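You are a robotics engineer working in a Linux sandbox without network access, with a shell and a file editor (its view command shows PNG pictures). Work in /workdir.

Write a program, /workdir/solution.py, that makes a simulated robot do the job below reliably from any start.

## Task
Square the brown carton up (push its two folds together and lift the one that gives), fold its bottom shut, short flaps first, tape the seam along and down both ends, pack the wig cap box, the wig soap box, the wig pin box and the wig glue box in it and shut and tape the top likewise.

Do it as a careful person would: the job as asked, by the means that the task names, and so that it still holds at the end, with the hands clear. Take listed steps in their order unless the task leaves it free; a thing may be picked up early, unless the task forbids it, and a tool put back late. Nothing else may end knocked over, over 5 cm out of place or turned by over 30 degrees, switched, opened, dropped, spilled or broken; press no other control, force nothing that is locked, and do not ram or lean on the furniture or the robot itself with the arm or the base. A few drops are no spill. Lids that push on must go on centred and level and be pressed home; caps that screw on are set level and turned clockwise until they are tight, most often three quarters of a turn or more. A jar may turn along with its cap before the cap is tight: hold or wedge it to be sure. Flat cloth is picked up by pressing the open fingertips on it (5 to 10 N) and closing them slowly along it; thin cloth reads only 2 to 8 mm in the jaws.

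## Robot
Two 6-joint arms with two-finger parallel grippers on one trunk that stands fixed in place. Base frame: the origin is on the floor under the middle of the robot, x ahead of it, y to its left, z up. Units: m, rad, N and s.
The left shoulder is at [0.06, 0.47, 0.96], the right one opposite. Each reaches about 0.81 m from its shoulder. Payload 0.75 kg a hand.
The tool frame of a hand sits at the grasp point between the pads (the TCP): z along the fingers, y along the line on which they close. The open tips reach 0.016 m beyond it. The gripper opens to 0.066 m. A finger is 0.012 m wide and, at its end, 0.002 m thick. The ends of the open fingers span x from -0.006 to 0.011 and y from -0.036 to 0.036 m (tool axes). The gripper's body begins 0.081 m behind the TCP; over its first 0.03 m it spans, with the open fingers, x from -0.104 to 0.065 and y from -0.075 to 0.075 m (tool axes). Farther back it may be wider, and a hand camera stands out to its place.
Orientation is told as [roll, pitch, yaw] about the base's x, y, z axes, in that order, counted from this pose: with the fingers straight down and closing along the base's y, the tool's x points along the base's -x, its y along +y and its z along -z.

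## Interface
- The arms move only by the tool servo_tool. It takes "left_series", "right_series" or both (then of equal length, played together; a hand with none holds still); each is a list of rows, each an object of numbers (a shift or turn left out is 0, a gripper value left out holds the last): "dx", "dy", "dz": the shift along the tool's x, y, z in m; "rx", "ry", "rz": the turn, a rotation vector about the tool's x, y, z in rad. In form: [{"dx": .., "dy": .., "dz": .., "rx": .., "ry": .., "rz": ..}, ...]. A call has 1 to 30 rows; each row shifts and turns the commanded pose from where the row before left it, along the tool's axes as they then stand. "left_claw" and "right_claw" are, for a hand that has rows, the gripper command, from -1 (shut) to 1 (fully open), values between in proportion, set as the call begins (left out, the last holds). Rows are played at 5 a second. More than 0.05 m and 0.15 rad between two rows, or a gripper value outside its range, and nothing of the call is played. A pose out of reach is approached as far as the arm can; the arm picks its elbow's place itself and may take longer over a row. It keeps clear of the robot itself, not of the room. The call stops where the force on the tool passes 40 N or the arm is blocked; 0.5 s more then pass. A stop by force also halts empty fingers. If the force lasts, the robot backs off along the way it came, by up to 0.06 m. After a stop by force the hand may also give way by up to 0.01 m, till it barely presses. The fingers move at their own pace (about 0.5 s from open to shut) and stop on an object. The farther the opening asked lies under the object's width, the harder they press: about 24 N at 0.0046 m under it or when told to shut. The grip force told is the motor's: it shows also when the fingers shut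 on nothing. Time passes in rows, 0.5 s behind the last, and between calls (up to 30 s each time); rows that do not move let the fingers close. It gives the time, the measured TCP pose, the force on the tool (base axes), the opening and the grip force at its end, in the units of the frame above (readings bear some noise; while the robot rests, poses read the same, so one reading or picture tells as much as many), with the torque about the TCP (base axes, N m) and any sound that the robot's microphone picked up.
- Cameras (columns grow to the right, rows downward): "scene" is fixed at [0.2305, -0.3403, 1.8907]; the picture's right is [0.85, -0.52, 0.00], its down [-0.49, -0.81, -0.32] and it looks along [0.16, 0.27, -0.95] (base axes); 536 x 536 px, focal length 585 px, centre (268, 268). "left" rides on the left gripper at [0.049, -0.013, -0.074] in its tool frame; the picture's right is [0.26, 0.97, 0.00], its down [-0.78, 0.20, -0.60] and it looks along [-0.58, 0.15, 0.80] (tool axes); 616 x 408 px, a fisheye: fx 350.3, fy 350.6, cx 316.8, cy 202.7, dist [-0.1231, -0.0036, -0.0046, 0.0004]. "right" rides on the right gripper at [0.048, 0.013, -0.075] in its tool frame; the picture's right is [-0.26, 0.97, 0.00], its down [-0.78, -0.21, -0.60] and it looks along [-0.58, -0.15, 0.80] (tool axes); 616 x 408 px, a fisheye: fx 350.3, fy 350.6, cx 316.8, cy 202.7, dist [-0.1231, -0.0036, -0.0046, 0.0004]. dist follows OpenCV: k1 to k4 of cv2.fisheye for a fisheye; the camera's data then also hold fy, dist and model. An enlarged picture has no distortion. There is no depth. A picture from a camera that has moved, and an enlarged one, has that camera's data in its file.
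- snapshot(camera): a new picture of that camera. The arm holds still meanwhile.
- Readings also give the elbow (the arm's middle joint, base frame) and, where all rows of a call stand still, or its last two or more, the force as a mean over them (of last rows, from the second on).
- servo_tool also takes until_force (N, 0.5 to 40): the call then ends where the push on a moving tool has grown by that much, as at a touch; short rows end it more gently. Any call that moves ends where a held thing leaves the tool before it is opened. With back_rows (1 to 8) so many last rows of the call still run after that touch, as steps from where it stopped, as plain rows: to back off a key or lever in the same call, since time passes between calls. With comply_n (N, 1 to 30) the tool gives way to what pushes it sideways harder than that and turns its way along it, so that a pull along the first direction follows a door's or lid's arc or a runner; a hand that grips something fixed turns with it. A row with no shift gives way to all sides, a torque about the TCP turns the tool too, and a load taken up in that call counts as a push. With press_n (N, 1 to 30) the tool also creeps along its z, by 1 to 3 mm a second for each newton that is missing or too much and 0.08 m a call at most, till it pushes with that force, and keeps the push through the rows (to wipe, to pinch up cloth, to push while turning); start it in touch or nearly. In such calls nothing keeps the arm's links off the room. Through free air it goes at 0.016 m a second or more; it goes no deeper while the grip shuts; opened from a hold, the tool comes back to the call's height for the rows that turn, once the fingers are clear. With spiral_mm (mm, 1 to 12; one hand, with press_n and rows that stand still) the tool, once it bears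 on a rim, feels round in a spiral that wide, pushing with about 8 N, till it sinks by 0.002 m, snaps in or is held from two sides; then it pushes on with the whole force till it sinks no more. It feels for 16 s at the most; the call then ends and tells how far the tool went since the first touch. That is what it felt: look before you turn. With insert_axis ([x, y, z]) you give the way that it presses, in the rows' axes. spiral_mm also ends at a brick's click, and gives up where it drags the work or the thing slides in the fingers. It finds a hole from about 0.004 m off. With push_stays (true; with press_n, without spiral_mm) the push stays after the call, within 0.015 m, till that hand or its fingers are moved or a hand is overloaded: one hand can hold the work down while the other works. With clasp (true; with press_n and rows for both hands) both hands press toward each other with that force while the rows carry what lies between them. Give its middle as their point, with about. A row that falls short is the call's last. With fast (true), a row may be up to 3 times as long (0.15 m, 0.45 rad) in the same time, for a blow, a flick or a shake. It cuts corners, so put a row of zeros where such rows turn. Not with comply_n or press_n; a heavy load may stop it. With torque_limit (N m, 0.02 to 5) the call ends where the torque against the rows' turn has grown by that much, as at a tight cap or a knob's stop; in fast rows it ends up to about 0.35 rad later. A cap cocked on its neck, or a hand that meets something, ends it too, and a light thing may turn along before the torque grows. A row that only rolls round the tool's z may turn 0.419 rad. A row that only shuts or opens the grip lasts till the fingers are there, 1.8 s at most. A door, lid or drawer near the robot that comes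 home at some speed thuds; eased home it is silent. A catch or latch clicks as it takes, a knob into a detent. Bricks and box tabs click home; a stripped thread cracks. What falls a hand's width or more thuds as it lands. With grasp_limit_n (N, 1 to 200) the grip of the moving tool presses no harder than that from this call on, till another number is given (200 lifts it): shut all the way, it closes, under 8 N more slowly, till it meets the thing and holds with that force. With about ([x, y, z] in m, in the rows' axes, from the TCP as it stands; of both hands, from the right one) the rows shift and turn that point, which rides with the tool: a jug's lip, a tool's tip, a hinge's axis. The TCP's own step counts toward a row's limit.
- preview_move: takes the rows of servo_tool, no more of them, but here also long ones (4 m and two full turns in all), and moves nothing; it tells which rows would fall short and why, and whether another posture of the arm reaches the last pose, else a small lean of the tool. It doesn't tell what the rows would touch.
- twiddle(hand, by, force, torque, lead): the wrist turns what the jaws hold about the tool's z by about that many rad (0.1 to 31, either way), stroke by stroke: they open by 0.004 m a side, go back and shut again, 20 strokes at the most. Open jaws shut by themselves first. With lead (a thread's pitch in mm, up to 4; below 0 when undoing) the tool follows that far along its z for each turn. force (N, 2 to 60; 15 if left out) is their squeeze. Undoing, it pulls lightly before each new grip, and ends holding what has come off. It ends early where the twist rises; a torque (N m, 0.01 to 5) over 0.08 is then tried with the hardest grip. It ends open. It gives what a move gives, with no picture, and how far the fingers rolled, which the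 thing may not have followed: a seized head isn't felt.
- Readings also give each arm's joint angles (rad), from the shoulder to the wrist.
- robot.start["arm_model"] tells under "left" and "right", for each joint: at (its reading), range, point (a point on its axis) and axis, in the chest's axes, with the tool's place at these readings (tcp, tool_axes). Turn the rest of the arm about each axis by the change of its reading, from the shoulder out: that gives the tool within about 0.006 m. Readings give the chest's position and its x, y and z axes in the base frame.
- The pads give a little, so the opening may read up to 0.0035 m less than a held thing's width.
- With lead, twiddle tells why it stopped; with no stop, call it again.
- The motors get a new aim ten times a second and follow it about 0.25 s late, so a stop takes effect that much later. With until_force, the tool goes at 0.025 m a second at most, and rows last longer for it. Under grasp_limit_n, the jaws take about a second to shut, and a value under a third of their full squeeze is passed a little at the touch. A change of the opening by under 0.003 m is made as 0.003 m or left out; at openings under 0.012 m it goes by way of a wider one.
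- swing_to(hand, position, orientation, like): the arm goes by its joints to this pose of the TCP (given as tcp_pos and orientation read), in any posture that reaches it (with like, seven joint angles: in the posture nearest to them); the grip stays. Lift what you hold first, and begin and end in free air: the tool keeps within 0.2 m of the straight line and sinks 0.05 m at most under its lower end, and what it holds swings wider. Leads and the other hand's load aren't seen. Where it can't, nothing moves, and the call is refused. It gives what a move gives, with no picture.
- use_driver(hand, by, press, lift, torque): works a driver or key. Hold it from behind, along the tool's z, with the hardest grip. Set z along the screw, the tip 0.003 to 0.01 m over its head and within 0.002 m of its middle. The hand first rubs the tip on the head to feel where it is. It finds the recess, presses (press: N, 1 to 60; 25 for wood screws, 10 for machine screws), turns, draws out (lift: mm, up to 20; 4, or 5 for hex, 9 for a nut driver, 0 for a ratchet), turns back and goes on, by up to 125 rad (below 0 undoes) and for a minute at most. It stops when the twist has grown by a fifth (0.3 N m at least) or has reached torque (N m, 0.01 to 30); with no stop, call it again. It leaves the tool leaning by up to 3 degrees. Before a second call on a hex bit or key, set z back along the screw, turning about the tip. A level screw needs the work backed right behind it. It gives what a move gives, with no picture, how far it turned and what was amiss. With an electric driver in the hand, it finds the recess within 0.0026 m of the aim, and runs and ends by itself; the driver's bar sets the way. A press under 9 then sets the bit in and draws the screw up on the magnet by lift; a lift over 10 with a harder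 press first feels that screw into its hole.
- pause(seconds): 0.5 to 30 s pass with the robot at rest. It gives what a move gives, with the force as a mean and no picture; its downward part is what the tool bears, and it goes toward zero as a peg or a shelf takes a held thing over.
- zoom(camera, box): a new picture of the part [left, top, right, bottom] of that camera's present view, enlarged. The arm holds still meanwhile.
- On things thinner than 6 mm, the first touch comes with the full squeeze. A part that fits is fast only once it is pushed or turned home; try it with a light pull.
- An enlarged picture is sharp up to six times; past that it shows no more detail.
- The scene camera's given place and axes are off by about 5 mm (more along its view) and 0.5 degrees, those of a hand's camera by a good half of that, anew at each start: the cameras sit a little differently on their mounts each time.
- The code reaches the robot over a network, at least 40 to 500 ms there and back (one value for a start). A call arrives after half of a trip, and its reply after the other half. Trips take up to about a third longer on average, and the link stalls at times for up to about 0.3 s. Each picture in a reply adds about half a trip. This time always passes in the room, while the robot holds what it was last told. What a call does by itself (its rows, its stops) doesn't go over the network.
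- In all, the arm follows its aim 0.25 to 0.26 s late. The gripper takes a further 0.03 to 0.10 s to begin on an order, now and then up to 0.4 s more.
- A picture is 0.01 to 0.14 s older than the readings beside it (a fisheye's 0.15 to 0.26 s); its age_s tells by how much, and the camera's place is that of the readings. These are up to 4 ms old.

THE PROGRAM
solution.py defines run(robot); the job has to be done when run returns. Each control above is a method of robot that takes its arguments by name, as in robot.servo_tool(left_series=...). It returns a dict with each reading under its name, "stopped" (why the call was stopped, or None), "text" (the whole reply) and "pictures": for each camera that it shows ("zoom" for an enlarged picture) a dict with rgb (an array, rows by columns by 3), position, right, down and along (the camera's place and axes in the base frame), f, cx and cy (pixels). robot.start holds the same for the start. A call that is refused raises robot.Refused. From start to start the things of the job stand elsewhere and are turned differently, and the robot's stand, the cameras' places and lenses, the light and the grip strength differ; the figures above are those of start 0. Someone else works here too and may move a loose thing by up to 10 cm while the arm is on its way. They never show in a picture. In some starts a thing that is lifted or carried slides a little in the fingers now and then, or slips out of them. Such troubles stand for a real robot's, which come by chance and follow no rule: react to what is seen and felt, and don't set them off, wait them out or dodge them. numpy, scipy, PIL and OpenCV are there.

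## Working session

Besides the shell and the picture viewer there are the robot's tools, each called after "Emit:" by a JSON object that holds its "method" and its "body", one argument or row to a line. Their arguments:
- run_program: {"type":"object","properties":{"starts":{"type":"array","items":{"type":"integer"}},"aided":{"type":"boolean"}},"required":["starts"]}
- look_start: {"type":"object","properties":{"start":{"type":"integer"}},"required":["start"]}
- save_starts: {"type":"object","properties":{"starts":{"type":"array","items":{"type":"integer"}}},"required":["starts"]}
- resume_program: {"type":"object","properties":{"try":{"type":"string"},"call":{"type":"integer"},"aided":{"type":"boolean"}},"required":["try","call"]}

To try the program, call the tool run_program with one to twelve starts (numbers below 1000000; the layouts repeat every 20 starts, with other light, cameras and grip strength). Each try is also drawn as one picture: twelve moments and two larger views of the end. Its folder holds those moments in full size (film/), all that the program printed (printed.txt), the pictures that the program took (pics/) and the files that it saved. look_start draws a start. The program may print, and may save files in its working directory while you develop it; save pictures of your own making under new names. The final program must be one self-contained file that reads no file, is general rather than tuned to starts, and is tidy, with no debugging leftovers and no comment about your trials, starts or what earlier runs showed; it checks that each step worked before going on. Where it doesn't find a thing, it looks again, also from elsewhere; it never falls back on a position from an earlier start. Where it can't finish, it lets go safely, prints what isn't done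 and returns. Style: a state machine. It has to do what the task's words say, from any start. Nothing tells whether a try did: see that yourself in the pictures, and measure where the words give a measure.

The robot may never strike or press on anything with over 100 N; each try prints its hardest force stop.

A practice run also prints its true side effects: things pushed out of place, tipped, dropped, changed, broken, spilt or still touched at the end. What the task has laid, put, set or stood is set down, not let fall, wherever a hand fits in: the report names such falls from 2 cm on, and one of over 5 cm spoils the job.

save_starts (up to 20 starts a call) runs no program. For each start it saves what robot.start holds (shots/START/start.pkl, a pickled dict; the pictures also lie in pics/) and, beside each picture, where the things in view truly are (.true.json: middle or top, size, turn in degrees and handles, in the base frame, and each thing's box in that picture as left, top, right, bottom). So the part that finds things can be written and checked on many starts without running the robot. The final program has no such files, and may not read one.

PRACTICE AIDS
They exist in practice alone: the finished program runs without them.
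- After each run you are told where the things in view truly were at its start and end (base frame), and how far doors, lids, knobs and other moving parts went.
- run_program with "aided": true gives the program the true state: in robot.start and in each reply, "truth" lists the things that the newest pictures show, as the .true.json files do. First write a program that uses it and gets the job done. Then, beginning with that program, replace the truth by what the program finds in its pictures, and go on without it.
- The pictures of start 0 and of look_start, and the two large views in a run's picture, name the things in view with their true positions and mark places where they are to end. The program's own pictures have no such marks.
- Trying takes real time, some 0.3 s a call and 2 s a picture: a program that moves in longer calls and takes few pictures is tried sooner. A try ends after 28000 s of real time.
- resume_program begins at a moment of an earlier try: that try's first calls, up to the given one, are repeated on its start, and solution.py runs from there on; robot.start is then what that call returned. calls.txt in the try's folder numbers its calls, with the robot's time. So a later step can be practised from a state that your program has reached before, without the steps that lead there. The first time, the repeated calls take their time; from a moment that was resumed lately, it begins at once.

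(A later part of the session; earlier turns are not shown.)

```bash
cd /workdir; cat src/m_hands.py src/m_survey.py src/n_square.py src/p_flaps.py
```

```text
# ---------------------------------------------------------------- the work place

TRAYS = ("order tray", "gun tray")
GUN = "red tape gun"
GUN_PARTS = (((37, 9, 0), 0, (54, 23, 29)), ((37, 9, 0), 45, (54, 23, 29)), ((37, 9, 0), 90, (54, 23, 29)), ((37, 9, 0), 135, (54, 23, 29)),
             ((-80, -17.5, 0), 0, (74, 11, 17)), ((115, -40, 0), 0, (39, 23, 29)))


def parts(name, T, half):
    if name != GUN:
        return [(T, half)]
    return [(T @ pose(np.array(at) / 1000, rot(Z, rad(turn))), np.array(size) / 1000) for at, turn, size in GUN_PARTS]


def tip_pose(tip, R, edge=0.0):
    """The tool pose that puts the middle of the fingertips, or an edge of them, at a point."""
    return pose(tip - R @ [edge, 0, TIP], R)


def other(hand):
    return HANDS[hand == "left"]


class Bench:
    """The robot with what it knows of the things round it."""

    def __init__(self, robot):
        self.robot, self.body = robot, Body(robot)
        self.things, self.carton = {}, None
        self.loads = {hand: np.zeros((0, 4)) for hand in HANDS}

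    def shape(self, hand, width=None):
        return np.r_[hand_balls(hand, self.body[hand].width if width is None else width), self.loads[hand]]

    def fixed(self, but=()):
        """The trunk and the known things, as blocks."""
        return TRUNK + [part for name, thing in self.things.items() if name not in but for part in parts(name, *thing)]

    def free_place(self, place, heading):
        """The place nearest to a wanted one, to its left or right, where the standing carton keeps off the trays."""
        rim = np.array([(x * (LENGTH / 2 + CARD), y * (WIDTH / 2 + CARD), 0) for x in np.linspace(-1, 1, 21) for y in np.linspace(-1, 1, 15)])
        trays = [self.things[name] for name in TRAYS if name in self.things]
        for aside in sorted(np.arange(-0.1, 0.16, 0.004), key=abs):
            if distances(rim @ rot(Z, heading).T + [place[0], place[1] + aside, TABLE + 0.005], trays).min() > 0.012:
                return np.array([place[0], place[1] + aside])
        raise Trouble("there is no room for the carton between the trays")

    def arm(self, hand):
        return arm_blocks(hand, self.body[hand].joints, self.body[hand].width)

    def travel(self, hand, q, width=None):
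        """Bring a hand to a posture, round all that is known to be in the way."""
        arm = self.body[hand]
        blocks = self.fixed() + [TABLE_TOP] + self.arm(other(hand)) + (self.carton.blocks() if self.carton else [])
        shape = self.shape(hand, max(arm.width, width or 0))
        start = arm.q
        if np.abs(q - start).max() < 0.06 and abs((width or arm.width) - arm.width) < 0.003:
            return self.body.move(0.15, **{hand: forward(hand, q)})
        for cost, through in detours(hand, start, q, shape, blocks)[:3]:
            self.note("travel", hand, round(cost, 1), len(through))
            if cost > 30:
                break
            try:
                if through[0] is not start:
                    self.body.move(0.2, **{hand: forward(hand, through[0])})
                for posture in through[1:]:
                    self.body.swing(hand, forward(hand, posture), posture)
            except self.robot.Refused:
                self.note("refused")
                start = arm.q
                continue
            claws = {} if width is None else {hand: width}
            if through[-1] is not q or claws:
                self.body.move(0.15, claws, **{hand: forward(hand, q)})
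            return
        raise Trouble("the %s hand finds no free way" % hand)

    def enter(self, way, width=None):
        self.note(way.hand, way.key, "cost %.1f gap %.0f graze %.0f" % (way.cost, way.gap * 1000, way.graze * 1000), way.q[0].round(2), way.q[-1].round(2))
        if way.cost > 100:
            raise Trouble("the %s hand can't get at its work" % way.hand)
        self.travel(way.hand, way.q[0], width)

    def note(self, *words):
        pass




# ---------------------------------------------------------------- looking round

LOOKOUTS = np.array([(0.3, -0.5, 2.4, 0.1, 0.6, -0.7), (-0.2, -0.4, 2.5, 0.4, 1.1, -1.1), (-0.2, 0.3, 1.1, 0.3, 1.3, -1.8),
                     (1.2, -0.1, 2.2, -1.1, 1.4, -1.0), (0.8, -0.2, 2.0, -0.9, 0.8, -0.4), (1.2, -0.2, 2.2, -0.7, 0.8, 0.3),
                     (0.8, 0.1, 1.8, 0.1, 1.0, 0.2), (0.2, -0.4, 2.0, 0.0, 1.1, -0.6)])


def mirrored(hand, q):
    """A posture of the right arm, as the given arm takes it."""
    s = -SIDE[hand]
    return q * np.array([s, 1, 1, s, 1, s])


def leaning_sheet(points):
    """The block of the leaflet that stands behind the work: the plane with the most spots on it."""
    points = points[distances(points, [block((0.45, -0.45, TABLE + 0.02), (1.05, 0.65, TABLE + 0.3))]) < 0]
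    if len(points) < 100:
        return None
    a, b, c = points[np.random.default_rng(0).integers(len(points), size=(3, 300))]
    normals = unit(np.cross(b - a, c - a))
    on = (np.abs(points @ normals.T - (a * normals).sum(1)) < 0.005) & (np.abs(normals[:, 0]) > 0.3)
    points = points[on[:, on.sum(0).argmax()]]
    normal = np.linalg.svd(points - points.mean(0), full_matrices=False)[2][2]
    R = aim(normal, Z)
    left, right = np.percentile(points @ R[:, 0], (1, 99))
    foot = points.mean(0) - R[:, 1] * (points[:, 2].mean() - TABLE) / R[2, 1]
    middle = foot + R[:, 0] * ((left + right) / 2 - foot @ R[:, 0]) + 0.15 * R[:, 1]
    return pose(middle, R), np.array([(right - left) / 2 + 0.03, 0.15, 0.005])


class Surveyor(Bench):

    def view(self, hand):
        return View(self.robot.snapshot(camera=hand)["pictures"][hand], self.body[hand])

    def calibrate(self):
        """Look over the table from many postures, and find the errors of the arms from what the pictures have in common."""
        views = [View(self.robot.start["pictures"][hand], self.body[hand]) for hand in HANDS]
        for hand in HANDS:
            for q in mirrored(hand, LOOKOUTS) + [0.25 * (hand == "right"), 0, 0, 0, 0, 0]:
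                self.body.swing(hand, forward(hand, q), q)
                self.robot.pause(seconds=0.5)
                views.append(self.view(hand))
        sightings = Sightings(views)
        errors, meeting = sightings.fit()
        self.note("calibrated", meeting, len(sightings.pairs), [(e * np.r_[[57.3] * 6, [1000] * 3, [57.3] * 3]).round(2) for e in errors.values()])
        if meeting < 500:
            raise Trouble("the pictures have too little in common to calibrate the arms by")
        self.body.correct(errors)
        self.mounts = {view.hand: view.mount for view in views}
        for view in views:
            view.T = view.placed(errors[view.hand])
        return views, sightings.points(errors)

    def watch(self, hand, target, offsets):
        """Bring a hand's camera to one of some offsets from a point, which then shows between the open fingers."""
        options = [((number, roll), number / 2, [pose(target + offset, aim(-offset, X) @ rot(Z, rad(roll)) @ rot(X, rad(-9))) @ inv(self.mounts[hand])])
                   for number, offset in enumerate(np.array(offsets)) for roll in range(0, 360, 20)]
        blocks = self.fixed() + self.arm(other(hand)) + (self.carton.blocks() if self.carton else [])
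        self.enter(choose(hand, options, hand_balls(hand, JAW), blocks, None, self.body[hand].joints, 0.05), JAW)

    def park(self, hand):
        """Take a hand out of the way, to where its camera sees the carton."""
        s = SIDE[hand]
        self.watch(hand, self.carton.T[:3, 3], [(-0.1, 0.3 * s, 0.31), (-0.03, 0.33 * s, 0.3), (-0.13, 0.33 * s, 0.26)])

    def carton_views(self, hands=HANDS):
        for hand in hands:
            self.park(hand)
        self.robot.pause(seconds=0.5)
        return [self.view(hand) for hand in hands]


# ---------------------------------------------------------------- squaring the carton up

LYING = np.column_stack([Y, Z, X])
BUCKLING = ((22, 0.0), (27, 0.0015), (29, -0.003))
OPENING = np.array([(20, 0, 13), (30, 0, 10), (45, 2, 7), (60, 4, 6), (75, 6, 5), (90, 9, 4),
                    (101, 11, 4), (112, 22, 4), (122, 32, 4), (129, 39, 4), (131, 41, 5)], float)
EASING = ((120, 32), (108, 20), (96, 8), (88, 0))
LEAVING = ((0.02, 0.01), (0.03, 0.06))
SQUARED_Y, EDGE = 0.065, 0.0055


class Squarer(Surveyor):

    def drag_flat(self, shift):
        """Press the flat carton down with open fingertips and slide it along the table."""
        k = self.carton
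        top = np.r_[k.T[:2, 3], TABLE + 2 * CARD]
        ways = []
        for hand in HANDS:
            options = []
            for aside in (0.0, 0.03, 0.06):
                for lean in (0, 6, 12):
                    R = rot(np.cross(unit(top - shoulder(hand)), Z), rad(lean)) @ aim(-Z, Y)
                    at = tip_pose(top + SIDE[hand] * aside * Y, R)
                    options.append((0, (lean / 8) ** 2, [shifted(at, d) for d in (0.04 * Z, 0.008 * Z, 0 * Z, shift, shift + 0.04 * Z)]))
            ways.append(choose(hand, options, hand_balls(hand, 0.06), self.fixed(), None, self.body[hand].joints))
        way = min(ways, key=lambda way: way.cost)
        hand = way.hand
        self.park(other(hand))
        self.enter(way, 0.06)
        self.body.move(0.06, push={hand: [0 * Z, -7 * Z]}, **{hand: way.path[1:3]})
        self.body.move(0.03, **{hand: way.path[3]})
        self.body.move(0.08, push={hand: 0 * Z}, **{hand: way.path[4]})
        self.carton = k.at(shifted(k.T, shift))

    def square(self):
        """Push the two folds together, lift the right one, bend the carton well past square and let it spring back."""
        k = self.carton
        across = unit(k.T[:3, 0] * [1, 1, 0])
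        foot = np.r_[k.panels()["front"][0][:2, 3], TABLE] - across * LENGTH / 2
        begun = np.degrees(k.corner) if k.corner > rad(12) else 0
        stages = np.array([(begun, 0, np.interp(begun, *OPENING.T[[0, 2]]))] + [s for s in OPENING if s[0] > begun + 5])
        slide = 0 if begun else np.clip(foot[1] + LENGTH / 2 - SQUARED_Y, 0, 0.14)
        found = {hand: np.zeros(3) for hand in HANDS}

        def fold(hand, corner, tilt, key, off=0.0, up=0.0):
            """The pose that puts the edge of the shut fingertips on a fold's hinge."""
            lean, flip, more = key
            if hand == "left":
                reach = LENGTH * np.array([np.cos(rad(tilt)), np.sin(rad(tilt))])
                steep, lean = np.interp(corner, (25, 90), (71, 42 + more)), lean - np.interp(corner, (25, 90), (0, 10))
            else:
                angle = rad(max(corner, 2) - tilt)
                reach = WIDTH * np.array([-np.cos(angle), np.sin(angle)])
                steep = np.interp(corner, (25, 90, 160), (60 + more, 52, 35))
            tip = foot + found[hand] + (reach[0] + SIDE[hand] * off - np.interp(corner, (20, 85), (0, slide))) * across + (reach[1] + CARD + up) * Z
            fingers = -SIDE[hand] * across * np.cos(rad(steep)) - Z * np.sin(rad(steep))
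            return tip_pose(tip, rot(across, -rad(lean)) @ aim(fingers, flip * SIDE[hand] * np.cross(across, Z)), -EDGE * flip)

        def shaped(corner, tilt):
            state = Carton(pose(R=rot(np.cross(across, Z), rad(tilt)) @ aim(np.cross(across, Z), Z)), rad(max(corner, 2)))
            left = apply(state.panels()["front"][0], [LENGTH / 2, 0, -CARD / 2])
            return state.at(shifted(state.T, apply(fold("left", corner, tilt, (0, 1, 0)), [-EDGE, 0, TIP]) - left)).blocks()

        ways, course = {}, [s[:2] for s in stages] + list(EASING)
        scene = [([], [])] * 2 + [([], shaped(*s)) for s in course]
        for hand, leans in (("left", (15, 25, 35)), ("right", (0, 10, 20, 30))):
            keys = [(lean, flip, more) for lean in leans for flip in (1, -1) for more in (0, 8)]
            options = [(key, ((key[0] - leans[0]) / 20) ** 2 + 0.5 * (key[1] < 0) + key[2] / 10,
                        [fold(hand, begun, 0, key, 0.016, up) for up in (0.04, 0)] + [fold(hand, *s, key) for s in course]
                        + [fold(hand, 88, 0, key, *step) for step in LEAVING]) for key in keys]
            ways[hand] = choose(hand, options, hand_balls(hand, 0), self.fixed(but=TRAYS), lambda key: scene, self.body[hand].joints)
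        for way in ways.values():
            self.enter(way, 0.0)

        def both(corner, tilt, off=0.0, up=0.0):
            return {hand: fold(hand, corner, tilt, way.key, off, up) for hand, way in ways.items()}

        def diagonal(poses):
            left, right = (apply(poses[hand], [-EDGE * ways[hand].key[1], 0, TIP]) for hand in HANDS)
            return left - right

        def span():
            return np.linalg.norm(diagonal({hand: self.body[hand].at for hand in HANDS}))

        def run(speed, states):
            poses = [both(corner, tilt) for corner, tilt, _ in states]
            push = {hand: [-SIDE[hand] * force * unit(diagonal(p)) - 5 * Z * (hand == "left" and corner < 25) for (corner, _, force), p in zip(states, poses)]
                    for hand in HANDS}
            self.body.move(speed, push=push, rows=3, **{hand: [p[hand] for p in poses] for hand in HANDS})

        def buckles(force, higher):
            found["right"][2] += higher
            self.body.move(0.05, push={hand: 0 * Z for hand in HANDS}, **both(0, 0, 0.006))
            self.body.settle("right", within=0.001)
            self.body.move(0.02, **both(0, 0, -0.005))
            for hand in HANDS:
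                found[hand] += (self.body[hand].miss() @ across - SIDE[hand] * 0.005) * across
                self.body[hand].yield_to(both(0, 0)[hand])
            run(0.03, [(0, 0, force)])
            flat = span()
            self.check("pressed")
            run(0.02, [(8, 0, force), OPENING[0]])
            self.note("span", round(flat * 1000, 1), round(span() * 1000, 1), {hand: (1000 * off).round(1) for hand, off in found.items()})
            self.check("opening")
            if span() < flat - 0.0025:
                return True
            run(0.05, [(0, 0, 6)])
            return False

        self.body.move(0.1, **both(begun, 0, 0.016, 0.012))
        for hand in HANDS[:1 if begun else 2]:
            table = self.body.touch(hand, -Z, 0.03, 0.008)
            if table is None:
                raise Trouble("the %s hand doesn't feel the table" % hand)
            found[hand][2] = apply(table, [EDGE * ways[hand].key[1], 0, TIP])[2] - TABLE
        self.note("table", {hand: (1000 * off).round(1) for hand, off in found.items()})
        if begun:
            self.body.move(0.03, **both(begun, 0, 0.013))
        elif not any(buckles(*attempt) for attempt in BUCKLING):
            raise Trouble("the flat carton doesn't open")
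        run(0.045, stages[0 if begun else 2:])
        self.check("opened")
        self.robot.pause(seconds=17)
        self.check("held")
        run(0.06, [(*state, 1) for state in EASING])
        self.body.move(0.08, push={hand: 0 * Z for hand in HANDS}, **{hand: [both(88, 0, *step)[hand] for step in LEAVING] for hand in HANDS})
        self.carton = Carton(k.T).on_table(aim(np.cross(across, Z), Z), foot + (LENGTH / 2 - slide) * across)
# ---------------------------------------------------------------- turning the carton up and folding its flaps

SEAM = rad(35)
HANGING = rad(62)


def standing(heading):
    return rot(Z, heading)


class Folder(Squarer):

    def turn_up(self, place):
        """Pinch the upper one of the near flaps, swing the lying carton under it and tip it onto its far flaps."""
        k = self.carton
        hinge, foot = np.array([0, (WIDTH + CARD) / 2, -HEIGHT / 2]), np.array([0, -WIDTH / 2 - CARD, HEIGHT / 2 + FLAP])
        turn = wrap(SEAM - np.arctan2(k.T[1, 0], k.T[0, 0]))
        stood = k.on_table(rot(Z, turn) @ k.T[:3, :3] @ rot(X, np.pi / 2), place)

        def rolled(angle, lift):
            share = np.clip(angle / HANGING, 0, 1)
            R = rot(Z, turn * share) @ k.T[:3, :3] @ rot(X, angle)
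            edge = apply(k.T, foot) * (1 - share) + apply(stood.T, foot) * share
            return pose(edge - R @ foot + lift * Z, R)

        def grip(T, bend, slant, flip, along, depth=0.026, aside=0.0, back=0.0):
            R = rot(X, bend) @ rot(Y, -slant) @ aim(Z, flip * Y)
            return T @ tip_pose(hinge + along * X + rot(X, bend) @ [0, aside, depth - FLAP] - back * R[:, 2], R)

        def path(pitch, *hold):
            open_at = k.T @ pose(rot(X, pitch) @ [0, 0, FLAP] - FLAP * Z)
            swing = [grip(rolled(s * HANGING, 0.025 * min(3 * s, 1)), pitch + s * (rad(30) - pitch), *hold) for s in np.linspace(0, 1, 8)]
            tip = [grip(rolled(rad(a), lift), rad(bend), *hold) for a, bend, lift in ((72, 24, 0.008), (81, 15, 0.002), (90, 5, -0.002))]
            return ([grip(open_at, pitch, *hold, 0.03, 0.016, back) for back in (0.06, 0)] + swing + tip
                    + [grip(stood.T, rad(5), *hold, back=0.06)])

        keys = [(pitch, slant, flip, along) for pitch in rad([10, 20, 30, 38]) for slant in rad([-45, -30, -15, 0, 15, 30, 45])
                for flip in (1, -1) for along in (-0.04, 0, 0.04)]
        options = [(key, ((key[0] - rad(15)) / rad(12)) ** 2 + (key[1] / rad(45)) ** 2 + (key[3] / 0.05) ** 2, path(*key)) for key in keys]
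        scene = [(k.blocks(but=[("back", "lower")]), [])] * 2
        way = min((choose(hand, options, hand_balls(hand, 0.05), self.fixed(), lambda key: scene, self.body[hand].joints, 0.015)
                   for hand in HANDS), key=lambda way: way.cost)
        hand = way.hand
        self.park(other(hand))
        self.enter(way, 0.06)
        self.body.move(0.06, **{hand: way.path[1]})
        self.body.move(0.03, {hand: 0.0}, rows=4, **{hand: way.path[2]})
        self.note("pinched", self.body[hand].width)
        self.body.move(0.12, **{hand: way.path[3:-4]})
        self.check("hanging")
        self.body.move(0.08, **{hand: way.path[-4:-1]})
        self.check("down")
        self.body.grip(**{hand: 0.03})
        self.body.move(0.08, **{hand: way.path[-1]})
        self.carton = stood.flipped()

    def pair(self, walls, stages, variants, shared):
        """Plan both hands pushing two facing flaps; stages are (flap angle, reach from the hinge, stand-off)."""
        states = [self.carton.folded(walls.values(), angle) for angle, _, _ in stages]
        best = None
        for cost, offset in shared:
            ways = {}
            for hand in ("right", "left"):
                wall = walls[hand]
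                tips = [k.on_flap(wall, r, off) + k.T[:3, :3] @ offset for k, (_, r, off) in zip(states, stages)]
                options = [(key, price, [tip_pose(tip, self.carton.T[:3, :3] @ R) for tip, R in zip(tips, axes)])
                           for key, price, axes in variants[hand]]
                mate = [arm_blocks("right", q, 0) for q in ways["right"].q] if ways else [[]] * len(states)
                mine = [(wall, "upper"), wall]
                near = [(w, "upper") for w in WALLS if k_flat(states[-1], w)]
                scene = [(k.blocks(but=mine + near) + blocks, [k.panels()[name] for name in mine]) for k, blocks in zip(states, mate)]
                ways[hand] = choose(hand, options, hand_balls(hand, 0), self.fixed(), lambda key: scene, self.body[hand].joints)
            total = cost + sum(way.cost for way in ways.values())
            if best is None or total < best[0]:
                best = total, ways
        return best[1]

    def press(self, ways, walls, angles, force, seconds):
        """Run both hands along their ways against the flaps, keep them there for a while and come back."""
        for way in ways.values():
            self.enter(way, 0.0)
        self.body.move(0.1, **{hand: way.path[1:3] for hand, way in ways.items()})
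        pushes = {hand: [-force * self.carton.folded([wall], a).panels()[wall, "upper"][0][:3, 2] for a in angles[3:]]
                  for hand, wall in walls.items()}
        self.body.move(0.07, push=pushes, **{hand: way.path[3:] for hand, way in ways.items()})
        self.check("pushed")
        if angles[-1] > np.pi / 2:
            self.body.settle(*HANDS, within=0.004, tries=1)
            self.check("settled")
        self.robot.pause(seconds=seconds)
        self.check("held")
        away = {hand: 0.045 * Z + 0.03 * self.carton.panels()[wall][0][:3, 2] for hand, wall in walls.items()}
        self.body.move(0.12, push={hand: 0 * Z for hand in HANDS},
                       **{hand: way.path[:3:-1] + [shifted(way.path[4], away[hand])] for hand, way in ways.items()})

    def fold_short(self, deepest=157, seconds=8):
        """Push both short flaps far past level and keep them there, so that they spring back to about level."""
        angles = rad([-5, -5, 0, 20, 40, 60, 80, 100, 120, 136, deepest])
        stages = [(a, np.interp(a, rad([90, 130]), [0.055, 0.044]), 0.002) for a in angles]
        stages[:2] = [(angles[0], 0.1, 0.028), (angles[0], 0.055, 0.025)]
        variants = {hand: [((first, tilt, flip), ((35 - first) / 15) ** 2,
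                            [rot(X, rad(tilt)) @ aim(-Z * np.cos(a) - SIDE[hand] * X * np.sin(a), flip * X)
                             for a in np.interp(angles, rad([0, 90, 130, 160]), rad([first, 0.57 * first, 0.23 * first, -2]))])
                           for first in (35, 20) for tilt in (-36, -28, -20, -10, 0, 10, 20, 28, 36) for flip in (1, -1)] for hand in HANDS}
        walls = {"left": "left", "right": "right"}
        ways = self.pair(walls, stages, variants, [((s / 0.04) ** 2, s * Y) for s in (-0.04, -0.02, 0, 0.02, 0.04)])
        self.press(ways, walls, angles, 3.0, seconds)
        self.carton = self.carton.folded(walls.values(), rad(92))

    def fold_long(self):
        """Push both long flaps down flat; let go, they stand like a low roof."""
        angles = rad([-10, -10, 0, 15, 30, 45, 60, 75, 90])
        stages = [(a, 0.056, 0.002) for a in angles]
        wide = 0.025 + 0.06 * np.sin(max(0, -self.carton.flaps[[4, 6]].min()))
        stages[:2] = [(angles[0], 0.11, wide + 0.005), (angles[0], 0.056, wide)]
        stages[-1] = (angles[-1], 0.056, -0.001)
        variants = {hand: [((out, along, spin), (along / 60) ** 2,
                            [rot(X, -SIDE[hand] * rad(out + extra)) @ rot(Y, rad(along)) @ DOWN @ rot(Z, rad(spin))
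                             for extra in np.interp(angles, rad([0, 90]), [15, 0])])
                           for out in (0, 12, 24, 36) for along in (-40, -20, 0, 20, 40) for spin in (0, 90, 180, 270)] for hand in HANDS}
        walls = {"left": "back", "right": "front"}
        ways = self.pair(walls, stages, variants, [((s / 0.04) ** 2, s * X) for s in (-0.04, 0)])
        self.press(ways, walls, angles, 3.5, 3)
        self.carton = self.carton.folded(walls.values(), rad(52))


def k_flat(k, wall):
    return wall in ("front", "back") and k.flaps[FLAPS.index((wall, "upper"))] > 1 or wall in ("left", "right") and k.flaps[4] > 1
```

```bash
cd /workdir; cat src/q_tape.py src/r_pack.py
```

```text
# ---------------------------------------------------------------- the tape gun

ROLLER, ROLLER_RADIUS = np.array([0.1415, -0.0505, 0.003]), 0.012
PINCHED = np.array([-0.095, -0.0175, 0.004])
HUNG = np.array([-0.104, -0.02, 0.012])
CHOKED = np.array([-0.046, -0.019, 0.016])
PIVOT = rad(130)
HANGS, TRAILS, LEADS = rad(-6), rad(1), rad(-10.5)
GUN_HALF, GUN_WEIGHT = np.array([0.1535, 0.0625, 0.029]), 3.0
LOOSE, SWIVEL, SLIDING, GRIP = 6, 10, 0.026, 21
BALANCED = rad(19)
HALF = LENGTH / 2 + CARD
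GUN_BALLS = np.array([(141.5, -50.5, z, 12) for z in (-17, 0, 17)] + [(x, -17.5, 0, 17) for x in (-137, -110, -80, -50)]
                     + [(37 + 32 * np.cos(a), 9 + 32 * np.sin(a), z, 22) for a in np.arange(8) * np.pi / 4 for z in (-7, 7)]
                     + [(105, -30, z, 16) for z in (-13, 13)]) / 1000


def gun_hold(pivot, pinch=PINCHED, play=0.0):
    """The tool in the gun's frame, once the gun has swung this far between the fingertips and tipped in its play."""
    return pose(pinch, rot(Z, -play) @ rot(Y, -pivot) @ DOWN) @ pose((0.004 - TIP) * Z)


def gun_raised(G, angle, tilt, pinch, lean=0.0, play=0.0):
    """The tool's pose, tilted by so much, when the gun that lay at G is raised about its roller by an angle."""
    share = angle / (np.pi / 2)
    R = G[:3, :3] @ rot(Y, angle) @ rot(Z, lean * share ** 2)
    edge = ROLLER * [1, 1, 0] - GUN_HALF * Z
    drawn = np.array([-np.clip(G[0, 3] - 0.33, 0.07, 0.16), 0.04, 0])
    foot = apply(G, edge + drawn * min(1.6 * share + 0.6 * min(share, 0.45), 1)) + ROLLER_RADIUS * np.sin(angle) * Z
    return pose(foot - R @ edge, R) @ gun_hold(angle + tilt, pinch, play * share ** 2)


def gun_standing(G, pinch, pivot=PIVOT):
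    return gun_raised(G, np.pi / 2, pivot - np.pi / 2, pinch, BALANCED, HANGS)


def gun_on(roller, lean):
    """The gun in a seam's frame (x the way of taping, z up), its handle leaning ahead of the roller."""
    R = rot(Y, lean) @ np.column_stack([-Z, -X, Y])
    return pose(roller - R @ ROLLER, R)


def seam_frame(k):
    return k.T @ pose((HEIGHT / 2 + CARD) * Z, rot(Z, np.pi))


class Taper(Folder):

    def carry(self, hold):
        self.hold = hold
        self.loads["left"] = np.zeros((0, 4)) if hold is None else np.c_[apply(inv(hold), GUN_BALLS[:, :3]), GUN_BALLS[:, 3]]

    def fetch_gun(self, G):
        """Pinch the handle, lift the gun till it hangs, stand it on its roller and take it again close to the roll."""
        self.gun_home = G
        self.things.pop(GUN, None)
        rising = [shifted(gun_raised(G, s * np.pi / 2, s ** 2 * (PIVOT - np.pi / 2), PINCHED), 0.05 * s ** 4 * Z) for s in np.linspace(0, 1, 9)]
        self.enter(choose("left", [(0, 0, [shifted(rising[0], 0.07 * Z)] + rising)], hand_balls("left", 0.05), self.fixed(), None, self.body["left"].joints), 0.05)
        self.body.move(0.08, left=rising[0])
        self.body.settle("left")
        self.body.grip(rows=4, limit=GRIP, left=0.0)
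        self.gcheck("gripped")
        self.body.move(0.12, push={"left": np.outer(np.linspace(1, GUN_WEIGHT, 8), Z)}, left=rising[1:])
        self.gcheck("lifted")
        self.body.grip(rows=5, limit=LOOSE, left=0.0)
        self.gcheck("hangs")
        self.body.grip(rows=1, limit=GRIP, left=0.0)
        standing = gun_standing(G, HUNG)
        self.body.move(0.08, push={"left": [GUN_WEIGHT * Z, 0 * Z]}, left=[shifted(standing, 0.02 * Z), standing])
        self.gcheck("stands")
        self.regrip(gun_standing(G, CHOKED + 0.003 * X), GRIP)
        self.carry(gun_hold(PIVOT, CHOKED, HANGS))
        self.body.move(0.1, push={"left": GUN_WEIGHT * Z}, left=shifted(self.body["left"].goal, 0.04 * Z))
        self.gcheck("lifted")

    def regrip(self, T, force):
        """Slide the open fingers along the handle of the standing gun, and shut them again."""
        self.body.grip(rows=2, left=SLIDING)
        self.gcheck("open")
        self.body.move(0.08, left=T)
        self.gcheck("slid")
        self.body.grip(rows=4, limit=force, left=0.0)

    def return_gun(self):
        """Stand the gun on its roller, take it again far up the handle and lay it down where it lay."""
        G = self.gun_home
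        standing = gun_standing(G, CHOKED)
        sliding = [gun_standing(G, PINCHED + 0.006 * Z, pivot) for pivot in (PIVOT, rad(110))]
        sinking = [gun_raised(G, rad(angle), rad(tilt), PINCHED + 0.006 * Z * angle / 90, BALANCED, HANGS)
                   for angle, tilt in ((77, 33), (64, 46), (52, 38), (40, 28), (27, 18), (13, 8), (0, 0))]
        path = [shifted(standing, 0.05 * Z), standing] + sliding + sinking
        self.enter(choose("left", [(0, 0, path)], hand_balls("left", 0.03), self.fixed(), None, self.body["left"].joints))
        self.gcheck("above")
        self.body.move(0.06, push={"left": [GUN_WEIGHT * Z, 0 * Z]}, left=[shifted(standing, 0.012 * Z), shifted(standing, -0.003 * Z)])
        self.gcheck("stands")
        self.carry(None)
        self.regrip(sliding, GRIP)
        self.gcheck("shut")
        self.body.move(0.1, push={"left": Z}, left=sinking[:2])
        self.gcheck("tilted")
        self.body.grip(rows=1, limit=SWIVEL, left=0.0)
        self.body.move(0.12, left=sinking[2:])
        self.gcheck("lies")
        self.body.grip(rows=2, limit=GRIP, left=0.045)
        self.body.move(0.12, push={"left": 0 * Z}, left=shifted(sinking[-1], 0.08 * Z))
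        self.gcheck("left")
        self.things[GUN] = G, GUN_HALF

    def hold_flaps(self, along=0.07):
        """Press both long flaps flat with the open fingertips of the right hand."""
        S = seam_frame(self.carton)
        options = []
        for lean in (25, 35, 45):
            for flip in (1, -1):
                R = rot(Y, rad(lean)) @ aim(-Z, flip * Y)
                options.append(((lean, flip), ((lean - 35) / 20) ** 2, [S @ tip_pose(along * X + z * Z, R, 0.005 * np.sign(-R[2, 0])) for z in (0.075, 0.04, 0.0)]))
        way = choose("right", options, hand_balls("right", 0.052), self.fixed(), None, self.body["right"].joints)
        self.enter(way, 0.052)
        self.body.move(0.06, push={"right": [0 * Z, -9 * Z]}, right=[way.path[1], shifted(way.path[2], 0.005 * Z)])
        return way

    def hold_side(self):
        """Move the right hand out of the gun's way, and pin the carton down beside the seam."""
        S = seam_frame(self.carton)
        lane = [(S @ pose([0.1, 0, 0.15]), np.array([0.25, 0.032, 0.15]))]
        options = []
        for out in (20, 30, 40, 50):
            for ahead in (0, 15, 30, 45):
                for spin in range(0, 360, 45):
                    R = rot(Y, rad(ahead)) @ rot(X, rad(-out)) @ DOWN @ rot(Z, rad(spin))
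                    side = S @ tip_pose(np.array([0.06, 0.058, 0.0]), R)
                    options.append(((out, ahead, spin), (out / 50) ** 2 + (ahead / 60) ** 2, [shifted(side, 0.03 * Z), side]))
        way = choose("right", options, hand_balls("right", 0), self.fixed() + lane, None, self.body["right"].joints, 0.03)
        self.body.move(0.08, right=shifted(self.body["right"].goal, 0.03 * Z), push={"right": 0 * Z})
        self.body.move(0.12, {"right": 0.0}, right=way.path[0])
        self.body.move(0.05, right=shifted(way.path[1], 0.004 * Z), push={"right": -9 * Z})

    def gun_at(self, s, z, lean, play):
        """The left hand's pose that puts the roller's axle at a place along the seam and over the carton's top."""
        return seam_frame(self.carton) @ gun_on(np.array([s, 0, z]) - self.drift, rad(lean)) @ gun_hold(PIVOT, CHOKED, play)

    def roll(self, *stations, speed=0.05):
        """Take the roller through stations (s, z, lean, play, push along, push down); tells what was heard."""
        ahead = seam_frame(self.carton)[:3, 0]
        self.body.move(speed, rows=2, left=[self.gun_at(*at[:4]) for at in stations],
                       push={"left": [(GUN_WEIGHT - at[5]) * Z + at[4] * ahead for at in stations]})
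        self.gcheck(str(np.round(stations[-1], 3).tolist()))
        return str(self.body.reply.get("heard"))

    def bear(self, s, way, z, lean, play):
        """Press the roller on an end wall till the tape takes or the load spreads the fingers; gives where it was sent."""
        least = self.body["left"].width
        for depth in np.arange(0, 0.037, 0.006):
            heard = self.roll((s + way * depth, z, lean, play, way * 3.5, 0))
            least = min(least, self.body["left"].width)
            if "rip" in heard or self.body["left"].width > least + 0.0014:
                break
        return s + way * (depth + 0.005)

    def lay_tape(self):
        """Roll the tape up the far wall, along the seam and down the near wall, and cut it there."""
        end, top = HALF + ROLLER_RADIUS, ROLLER_RADIUS
        self.drift = np.zeros(3)
        self.hold_flaps()
        stations = ((-end - 0.03, 0.03, 0, HANGS), (-end - 0.03, -0.045, 0, HANGS), (0, top, 0, LEADS), (end, top, 0, LEADS), (end, -0.05, 50, LEADS))
        self.enter(choose("left", [(0, 0, [self.gun_at(*at) for at in stations])], self.shape("left"), self.fixed(), None, self.body["left"].joints))
        self.roll((-end - 0.01, 0.03, 0, HANGS, 0, 0))
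        self.aim_roller([-end - 0.01, 0, 0.03], (1, 1, 1))
        self.roll((-end - 0.02, 0.02, 0, HANGS, 0, 0), (-end - 0.02, -0.043, 0, HANGS, 0, 0), speed=0.08)
        self.save("ready")
        s = self.bear(-end - 0.004, 1, -0.043, 6, TRAILS)
        heard = self.roll((s, 0.0, 6, TRAILS, 3.5, 0), speed=0.03)
        self.roll((-end, 0.002, 0, HANGS, 0, 0), (-end, 0.022, 0, HANGS, 0, 0), (-HALF + 0.005, 0.022, 0, HANGS, 0, 0))
        self.aim_roller([-HALF + 0.005, 0, 0.022], (1, 1, 1))
        self.roll((-HALF + 0.005, top, -2, HANGS, 0, 6))
        self.roll((-0.045, top, -2, LEADS, 0, 7))
        self.aim_roller([-0.045, 0, top], (1, 1, 0))
        self.hold_side()
        self.roll((0.06, top, 0, LEADS, 0, 7))
        self.aim_roller([0.06, 0, top], (1, 1, 0))
        self.roll((HALF - 0.008, top, 2, LEADS, 0, 6))
        self.save("corner")
        self.roll((HALF - 0.008, top + 0.015, 15, LEADS, 0, 0), (end + 0.012, top + 0.008, 52, LEADS, 0, 0), speed=0.1)
        self.aim_roller([end + 0.012, 0, top + 0.008], (1, 1, 1))
        self.roll((end + 0.012, -0.004, 52, LEADS, 0, 0))
        s = self.bear(end, -1, -0.004, 52, LEADS)
        heard = self.roll((s, -0.034, 52, LEADS, -3.5, 0), speed=0.03)
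        for lean in (44, 38, 32):
            if "snap" in self.roll((s, -0.034, lean, LEADS, -3.5, 0), speed=0.1):
                break
        self.roll((end + 0.035, -0.035, 35, LEADS, 0, 0), (end + 0.035, 0.03, 20, HANGS, 0, 0), (HALF, 0.08, 5, HANGS, 0, 0), speed=0.1)
        self.body.move(0.08, right=shifted(self.body["right"].goal, 0.06 * Z), push={"right": 0 * Z})


# ---------------------------------------------------------------- turning the carton over and packing it

CLASP, CLASP_SPAN = 8.0, 0.052
BOXES = {"wig cap box": (0.1, 0.052, 0.034), "wig soap box": (0.085, 0.055, 0.032),
         "wig pin box": (0.075, 0.045, 0.028), "wig glue box": (0.09, 0.036, 0.03)}
SLOTS = dict(zip(BOXES, ((0.0, 0.0), (0.067, 0.0), (-0.065, 0.0), (0.0, 0.034))))
FLOOR = CARD - HEIGHT / 2
SPREAD, GENTLE = rad(-35), 10


def box_hold(size, lean, roll):
    """The tool in the frame of a box (x across it, y along it), leaning toward the box's -y and rolled toward its -x."""
    R = rot(Y, -roll) @ rot(X, lean) @ aim(-Z, -X)
    return tip_pose(np.array([0, 0.008, size[2] / 2 - 0.014]), R)


class Packer(Taper):

    def shift_carton(self, place, heading):
        """Take the standing carton by two opposite corners, each between the open fingers of a hand, and slide it to a place."""
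        k = self.carton
        goal = pose([place[0], place[1], k.T[2, 3]], rot(Z, heading))
        stops = [(k, 0.03)] + [(k.at(blend(k.T, goal, share)), 0) for share in np.linspace(0, 1, 5)] + [(k.at(goal), 0.03)]
        height = np.clip(TABLE + 0.075 - k.T[2, 3], -0.02, 0.025)
        scene = [([], state.blocks()) for state, _ in stops]

        def contact(hand, state, out, slant, bearing, spin):
            side = np.clip(bearing - np.arctan2(state.T[1, 0], state.T[0, 0]), rad(25), rad(68))
            inward = -SIDE[hand] * np.array([np.cos(side), np.sin(side), 0])
            between = SIDE[hand] * np.array([HALF - 0.028 * np.sin(side), WIDTH / 2 + CARD - 0.028 * np.cos(side), 0]) + height * Z
            fingers = inward * np.cos(slant) - Z * np.sin(slant)
            R = aim(fingers, np.cross(Z, fingers)) @ rot(Z, spin)
            return state.T @ tip_pose(between - out * inward, R, 0.005 * np.sign(inward @ R[:, 0]))

        ways = {}
        for hand in HANDS:
            keys = [(slant, bearing, spin) for slant in (30, 40, 50) for bearing in (60, 80) for spin in (0, 180)]
            options = [(key, ((key[0] - 40) / 20) ** 2, [contact(hand, *stop, *rad(key)) for stop in stops]) for key in keys]
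            ways[hand] = choose(hand, options, hand_balls(hand, 0.06), self.fixed(), lambda key: scene, self.body[hand].joints)
        for way in ways.values():
            self.enter(way, 0.06)
        squeeze = [unit((b[:3, 3] - a[:3, 3]) * [1, 1, 0]) * 3.0 for a, b in zip(ways["left"].path, ways["right"].path)]
        self.body.move(0.05, push={hand: SIDE[hand] * squeeze[1] for hand in HANDS}, **{hand: way.path[1] for hand, way in ways.items()})
        self.check("clasped")
        self.body.move(0.08, push={hand: SIDE[hand] * np.array(squeeze[2:-1]) for hand in HANDS}, **{hand: way.path[2:-1] for hand, way in ways.items()})
        self.check("slid")
        self.body.move(0.08, push={hand: 0 * Z for hand in HANDS}, **{hand: way.path[-1] for hand, way in ways.items()})
        self.carton = k.at(goal)

    def turn_over(self, place):
        """Clasp the long walls and turn the taped carton end over end, in two quarter turns.

        The left fingertips bear head-on, so that they grip and drive; the right one bears aslant, so that it slides.
        """
        k = self.carton
        across, middle = k.T[:3, 1], np.array([0, 0, -0.016])
        turns, lifts = rad([0, 0, 15, 30, 45, 60, 75, 90, 90]), [0, 0.012, 0.018, 0.02, 0.02, 0.02, 0.02, 0.016, 0]

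        def turned(angle, lift):
            share = abs(angle) / np.pi
            return k.on_table(k.T[:3, :3] @ rot(Y, angle), k.T[:2, 3] * (1 - share) + place[:2] * share, lift)

        def stages(sense):
            first, second = ([(turned(sense * (begun + turn), lift), sense * turn, out) for turn, lift, out in
                              zip(np.r_[0, turns, turns[-1]], [0] + lifts + [0], [0.025] + [0] * len(turns) + [0.025])] for begun in (0, np.pi / 2))
            return first + [(second[0][0], sense * turn, 0.025) for turn in rad([60, 30])] + second

        def contact(state, hand, R, out):
            edge = 0.005 * np.sign(-SIDE[hand] * across @ R[:, 0])
            return tip_pose(apply(state.T, middle + SIDE[hand] * (WIDTH / 2 + CARD + out) * Y), R, edge)

        def driver(turn, slant, begin):
            fingers = -across * np.cos(slant) - Z * np.sin(slant)
            return rot(across, turn - begin) @ aim(fingers, np.cross(Z, fingers))

        def prop(turn, slant, aside, spin):
            fingers = rot(Z, aside) @ across * np.cos(slant) - Z * np.sin(slant)
            return aim(fingers, np.cross(Z, fingers)) @ rot(Z, spin)

        def plan(hand, axes, width, keys, stops):
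            scene = [([], state.blocks()) for state, _, _ in stops]
            options = [(key, cost, [contact(state, hand, axes(turn, *rad(key)), out) for state, turn, out in stops]) for key, cost in keys]
            return choose(hand, options, hand_balls(hand, width), self.fixed(), lambda key: scene, self.body[hand].joints)

        stops = {sense: stages(sense) for sense in (1, -1)}
        drivers = {sense: plan("left", driver, CLASP_SPAN, [((8, sense * begin), 0) for begin in (60, 75, 90)], stops[sense]) for sense in stops}
        sense = min(drivers, key=lambda sense: drivers[sense].cost)
        props = [((slant, aside, spin), ((slant - 40) / 25) ** 2 + (aside / 20) ** 2) for slant in (35, 45, 55) for aside in (0, -12, -24) for spin in (0, 180)]
        ways = {"left": drivers[sense], "right": plan("right", prop, 0.0, props, stops[sense])}
        self.enter(ways["left"], CLASP_SPAN)
        self.enter(ways["right"], 0.0)
        count = len(turns) + 2
        for begin in (0, count + 2):
            path = {hand: way.path[begin:begin + count] for hand, way in ways.items()}
            if begin:
                self.body.move(0.2, **{hand: way.path[count:begin + 1] for hand, way in ways.items()})
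            self.check("near")
            self.body.move(0.04, push={hand: -SIDE[hand] * CLASP * across for hand in HANDS}, **{hand: path[hand][1] for hand in HANDS})
            self.check("clasped")
            self.body.move(0.1, **{hand: path[hand][2:5] for hand in HANDS})
            self.check("half")
            self.body.move(0.1, **{hand: path[hand][5:-2] for hand in HANDS})
            self.check("turned")
            self.body.move(0.04, **{hand: path[hand][-2] for hand in HANDS})
            self.check("down")
            self.body.move(0.08, push={hand: 0 * Z for hand in HANDS}, **{hand: path[hand][-1] for hand in HANDS})
            self.check("off")
        self.carton = stops[sense][-1][0].flipped().facing(SEAM)

    def spread_flaps(self):
        """Bend both long flaps outward, to make room for the hand."""
        k = self.carton
        stations = np.array([(0.04, 0.115), (0.045, 0.05), (0.085, 0.048), (0.115, 0.035), (0.13, 0.012), (0.132, 0.11)])
        ways = {}
        for hand in ("right", "left"):
            tips = [np.array([0, SIDE[hand] * y, HEIGHT / 2 + z]) for y, z in stations]
            options = [((out, along, spin), ((out - 20) / 20) ** 2 + (along / 40) ** 2,
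                        [k.T @ tip_pose(tip, rot(X, -SIDE[hand] * rad(out)) @ rot(Y, rad(along)) @ DOWN @ rot(Z, rad(spin))) for tip in tips])
                       for out in (15, 25) for along in (-30, -15, 0) for spin in (90, 270)]
            mate = [arm_blocks("right", q, 0) for q in ways["right"].q] if ways else [[]] * len(stations)
            scene = [(k.blocks(but=[("front", "upper"), ("back", "upper")]) + blocks, []) for blocks in mate]
            ways[hand] = choose(hand, options, hand_balls(hand, 0), self.fixed(), lambda key: scene, self.body[hand].joints)
        for way in ways.values():
            self.enter(way, 0.0)
        self.body.move(0.1, **{hand: way.path[1] for hand, way in ways.items()})
        self.check("inside")
        self.body.move(0.07, **{hand: way.path[2:5] for hand, way in ways.items()})
        self.check("spread")
        self.body.move(0.12, **{hand: way.path[5] for hand, way in ways.items()})
        self.carton = k.folded(("front", "back"), SPREAD)

    def pack(self, name):
        """Take a box by its long sides, lower it into the middle of the carton, move it over to its place and let go."""
        size, (slot, level), k = np.array(BOXES[name])[[1, 0, 2]], SLOTS[name], self.carton
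        B = self.things.pop(name)[0]
        B = B @ pose(R=rot(Z, np.pi / 2 * np.sign(-B[1, 0])))
        width = min(size[0] + 0.022, JAW)
        options = [((lean, roll), ((lean - 18) / 15) ** 2 + (roll / 12) ** 2,
                    [shifted(B @ box_hold(size, rad(lean), rad(roll)), rise * Z) for rise in (0.06, 0)])
                   for lean in (18, 26, 34) for roll in (-22, -15, -8, 0, 8, 15, 22)]
        pick = choose("right", options, hand_balls("right", width), TRUNK + k.blocks(), None, self.body["right"].joints)
        self.enter(pick, width)
        self.body.move(0.08, right=pick.path[1])
        self.body.settle("right")
        self.bcheck(name, "down")
        self.body.grip(rows=5, limit=GENTLE, right=0.0)
        self.body.move(0.12, right=pick.path[0])
        self.bcheck(name, "lifted")
        hold = box_hold(size, rad(pick.key[0]), 0)
        corners = np.array([(i, j, h) for i in (-1, 1) for j in (-1, 0, 1) for h in (-1, 1)]) * size / 2
        self.loads["right"] = np.c_[apply(inv(hold), corners - 0.006 * np.sign(corners)), np.full(len(corners), 0.006)]
        aside = min(WIDTH / 2 - size[1] / 2 - 0.011, 0.018)
        roll = np.sign(slot) * rad(22)

        def held(x, y, z, lean, roll=0.0):
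            R = box_hold(size, rad(lean), roll)[:3, :3] @ hold[:3, :3].T
            return k.T @ pose([x, y, FLOOR + z - (corners @ R[2]).min()], R) @ hold

        def lowering(lean, more):
            inside = [held(0, aside, 0.07, lean + more / 4), held(slot * 0.9, aside, 0.045, lean, roll)] if slot else [held(0, aside, level + 0.035, lean + more / 6)]
            return [held(0, 0, 0.185, lean + more), held(0, aside / 2, 0.12, lean + more * 0.7)] + inside + [held(slot, aside, level + 0.007, lean, roll)]

        options = [((lean, more), ((lean - pick.key[0]) / 12) ** 2 + (more / 15) ** 2, lowering(lean, more)) for lean in (10, 14, 18, 22, 26) for more in (0, 8, 16)]
        scene = [(k.blocks(), [])] * len(options[0][2])
        way = choose("right", options, hand_balls("right", size[0]), self.fixed(), lambda key: scene, self.body["right"].joints, 0.012)
        self.enter(way)
        self.bcheck(name, "over")
        self.body.move(0.1, right=way.path[1:-1])
        self.bcheck(name, "in")
        self.body.move(0.06, right=way.path[-1])
        self.bcheck(name, "low")
        self.body.grip(rows=2, right=self.body["right"].width + 0.012)
        self.loads["right"] = np.zeros((0, 4))
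        self.bcheck(name, "let go")
        self.body.move(0.15, right=way.path[-2::-1])
        self.bcheck(name, "out")
```

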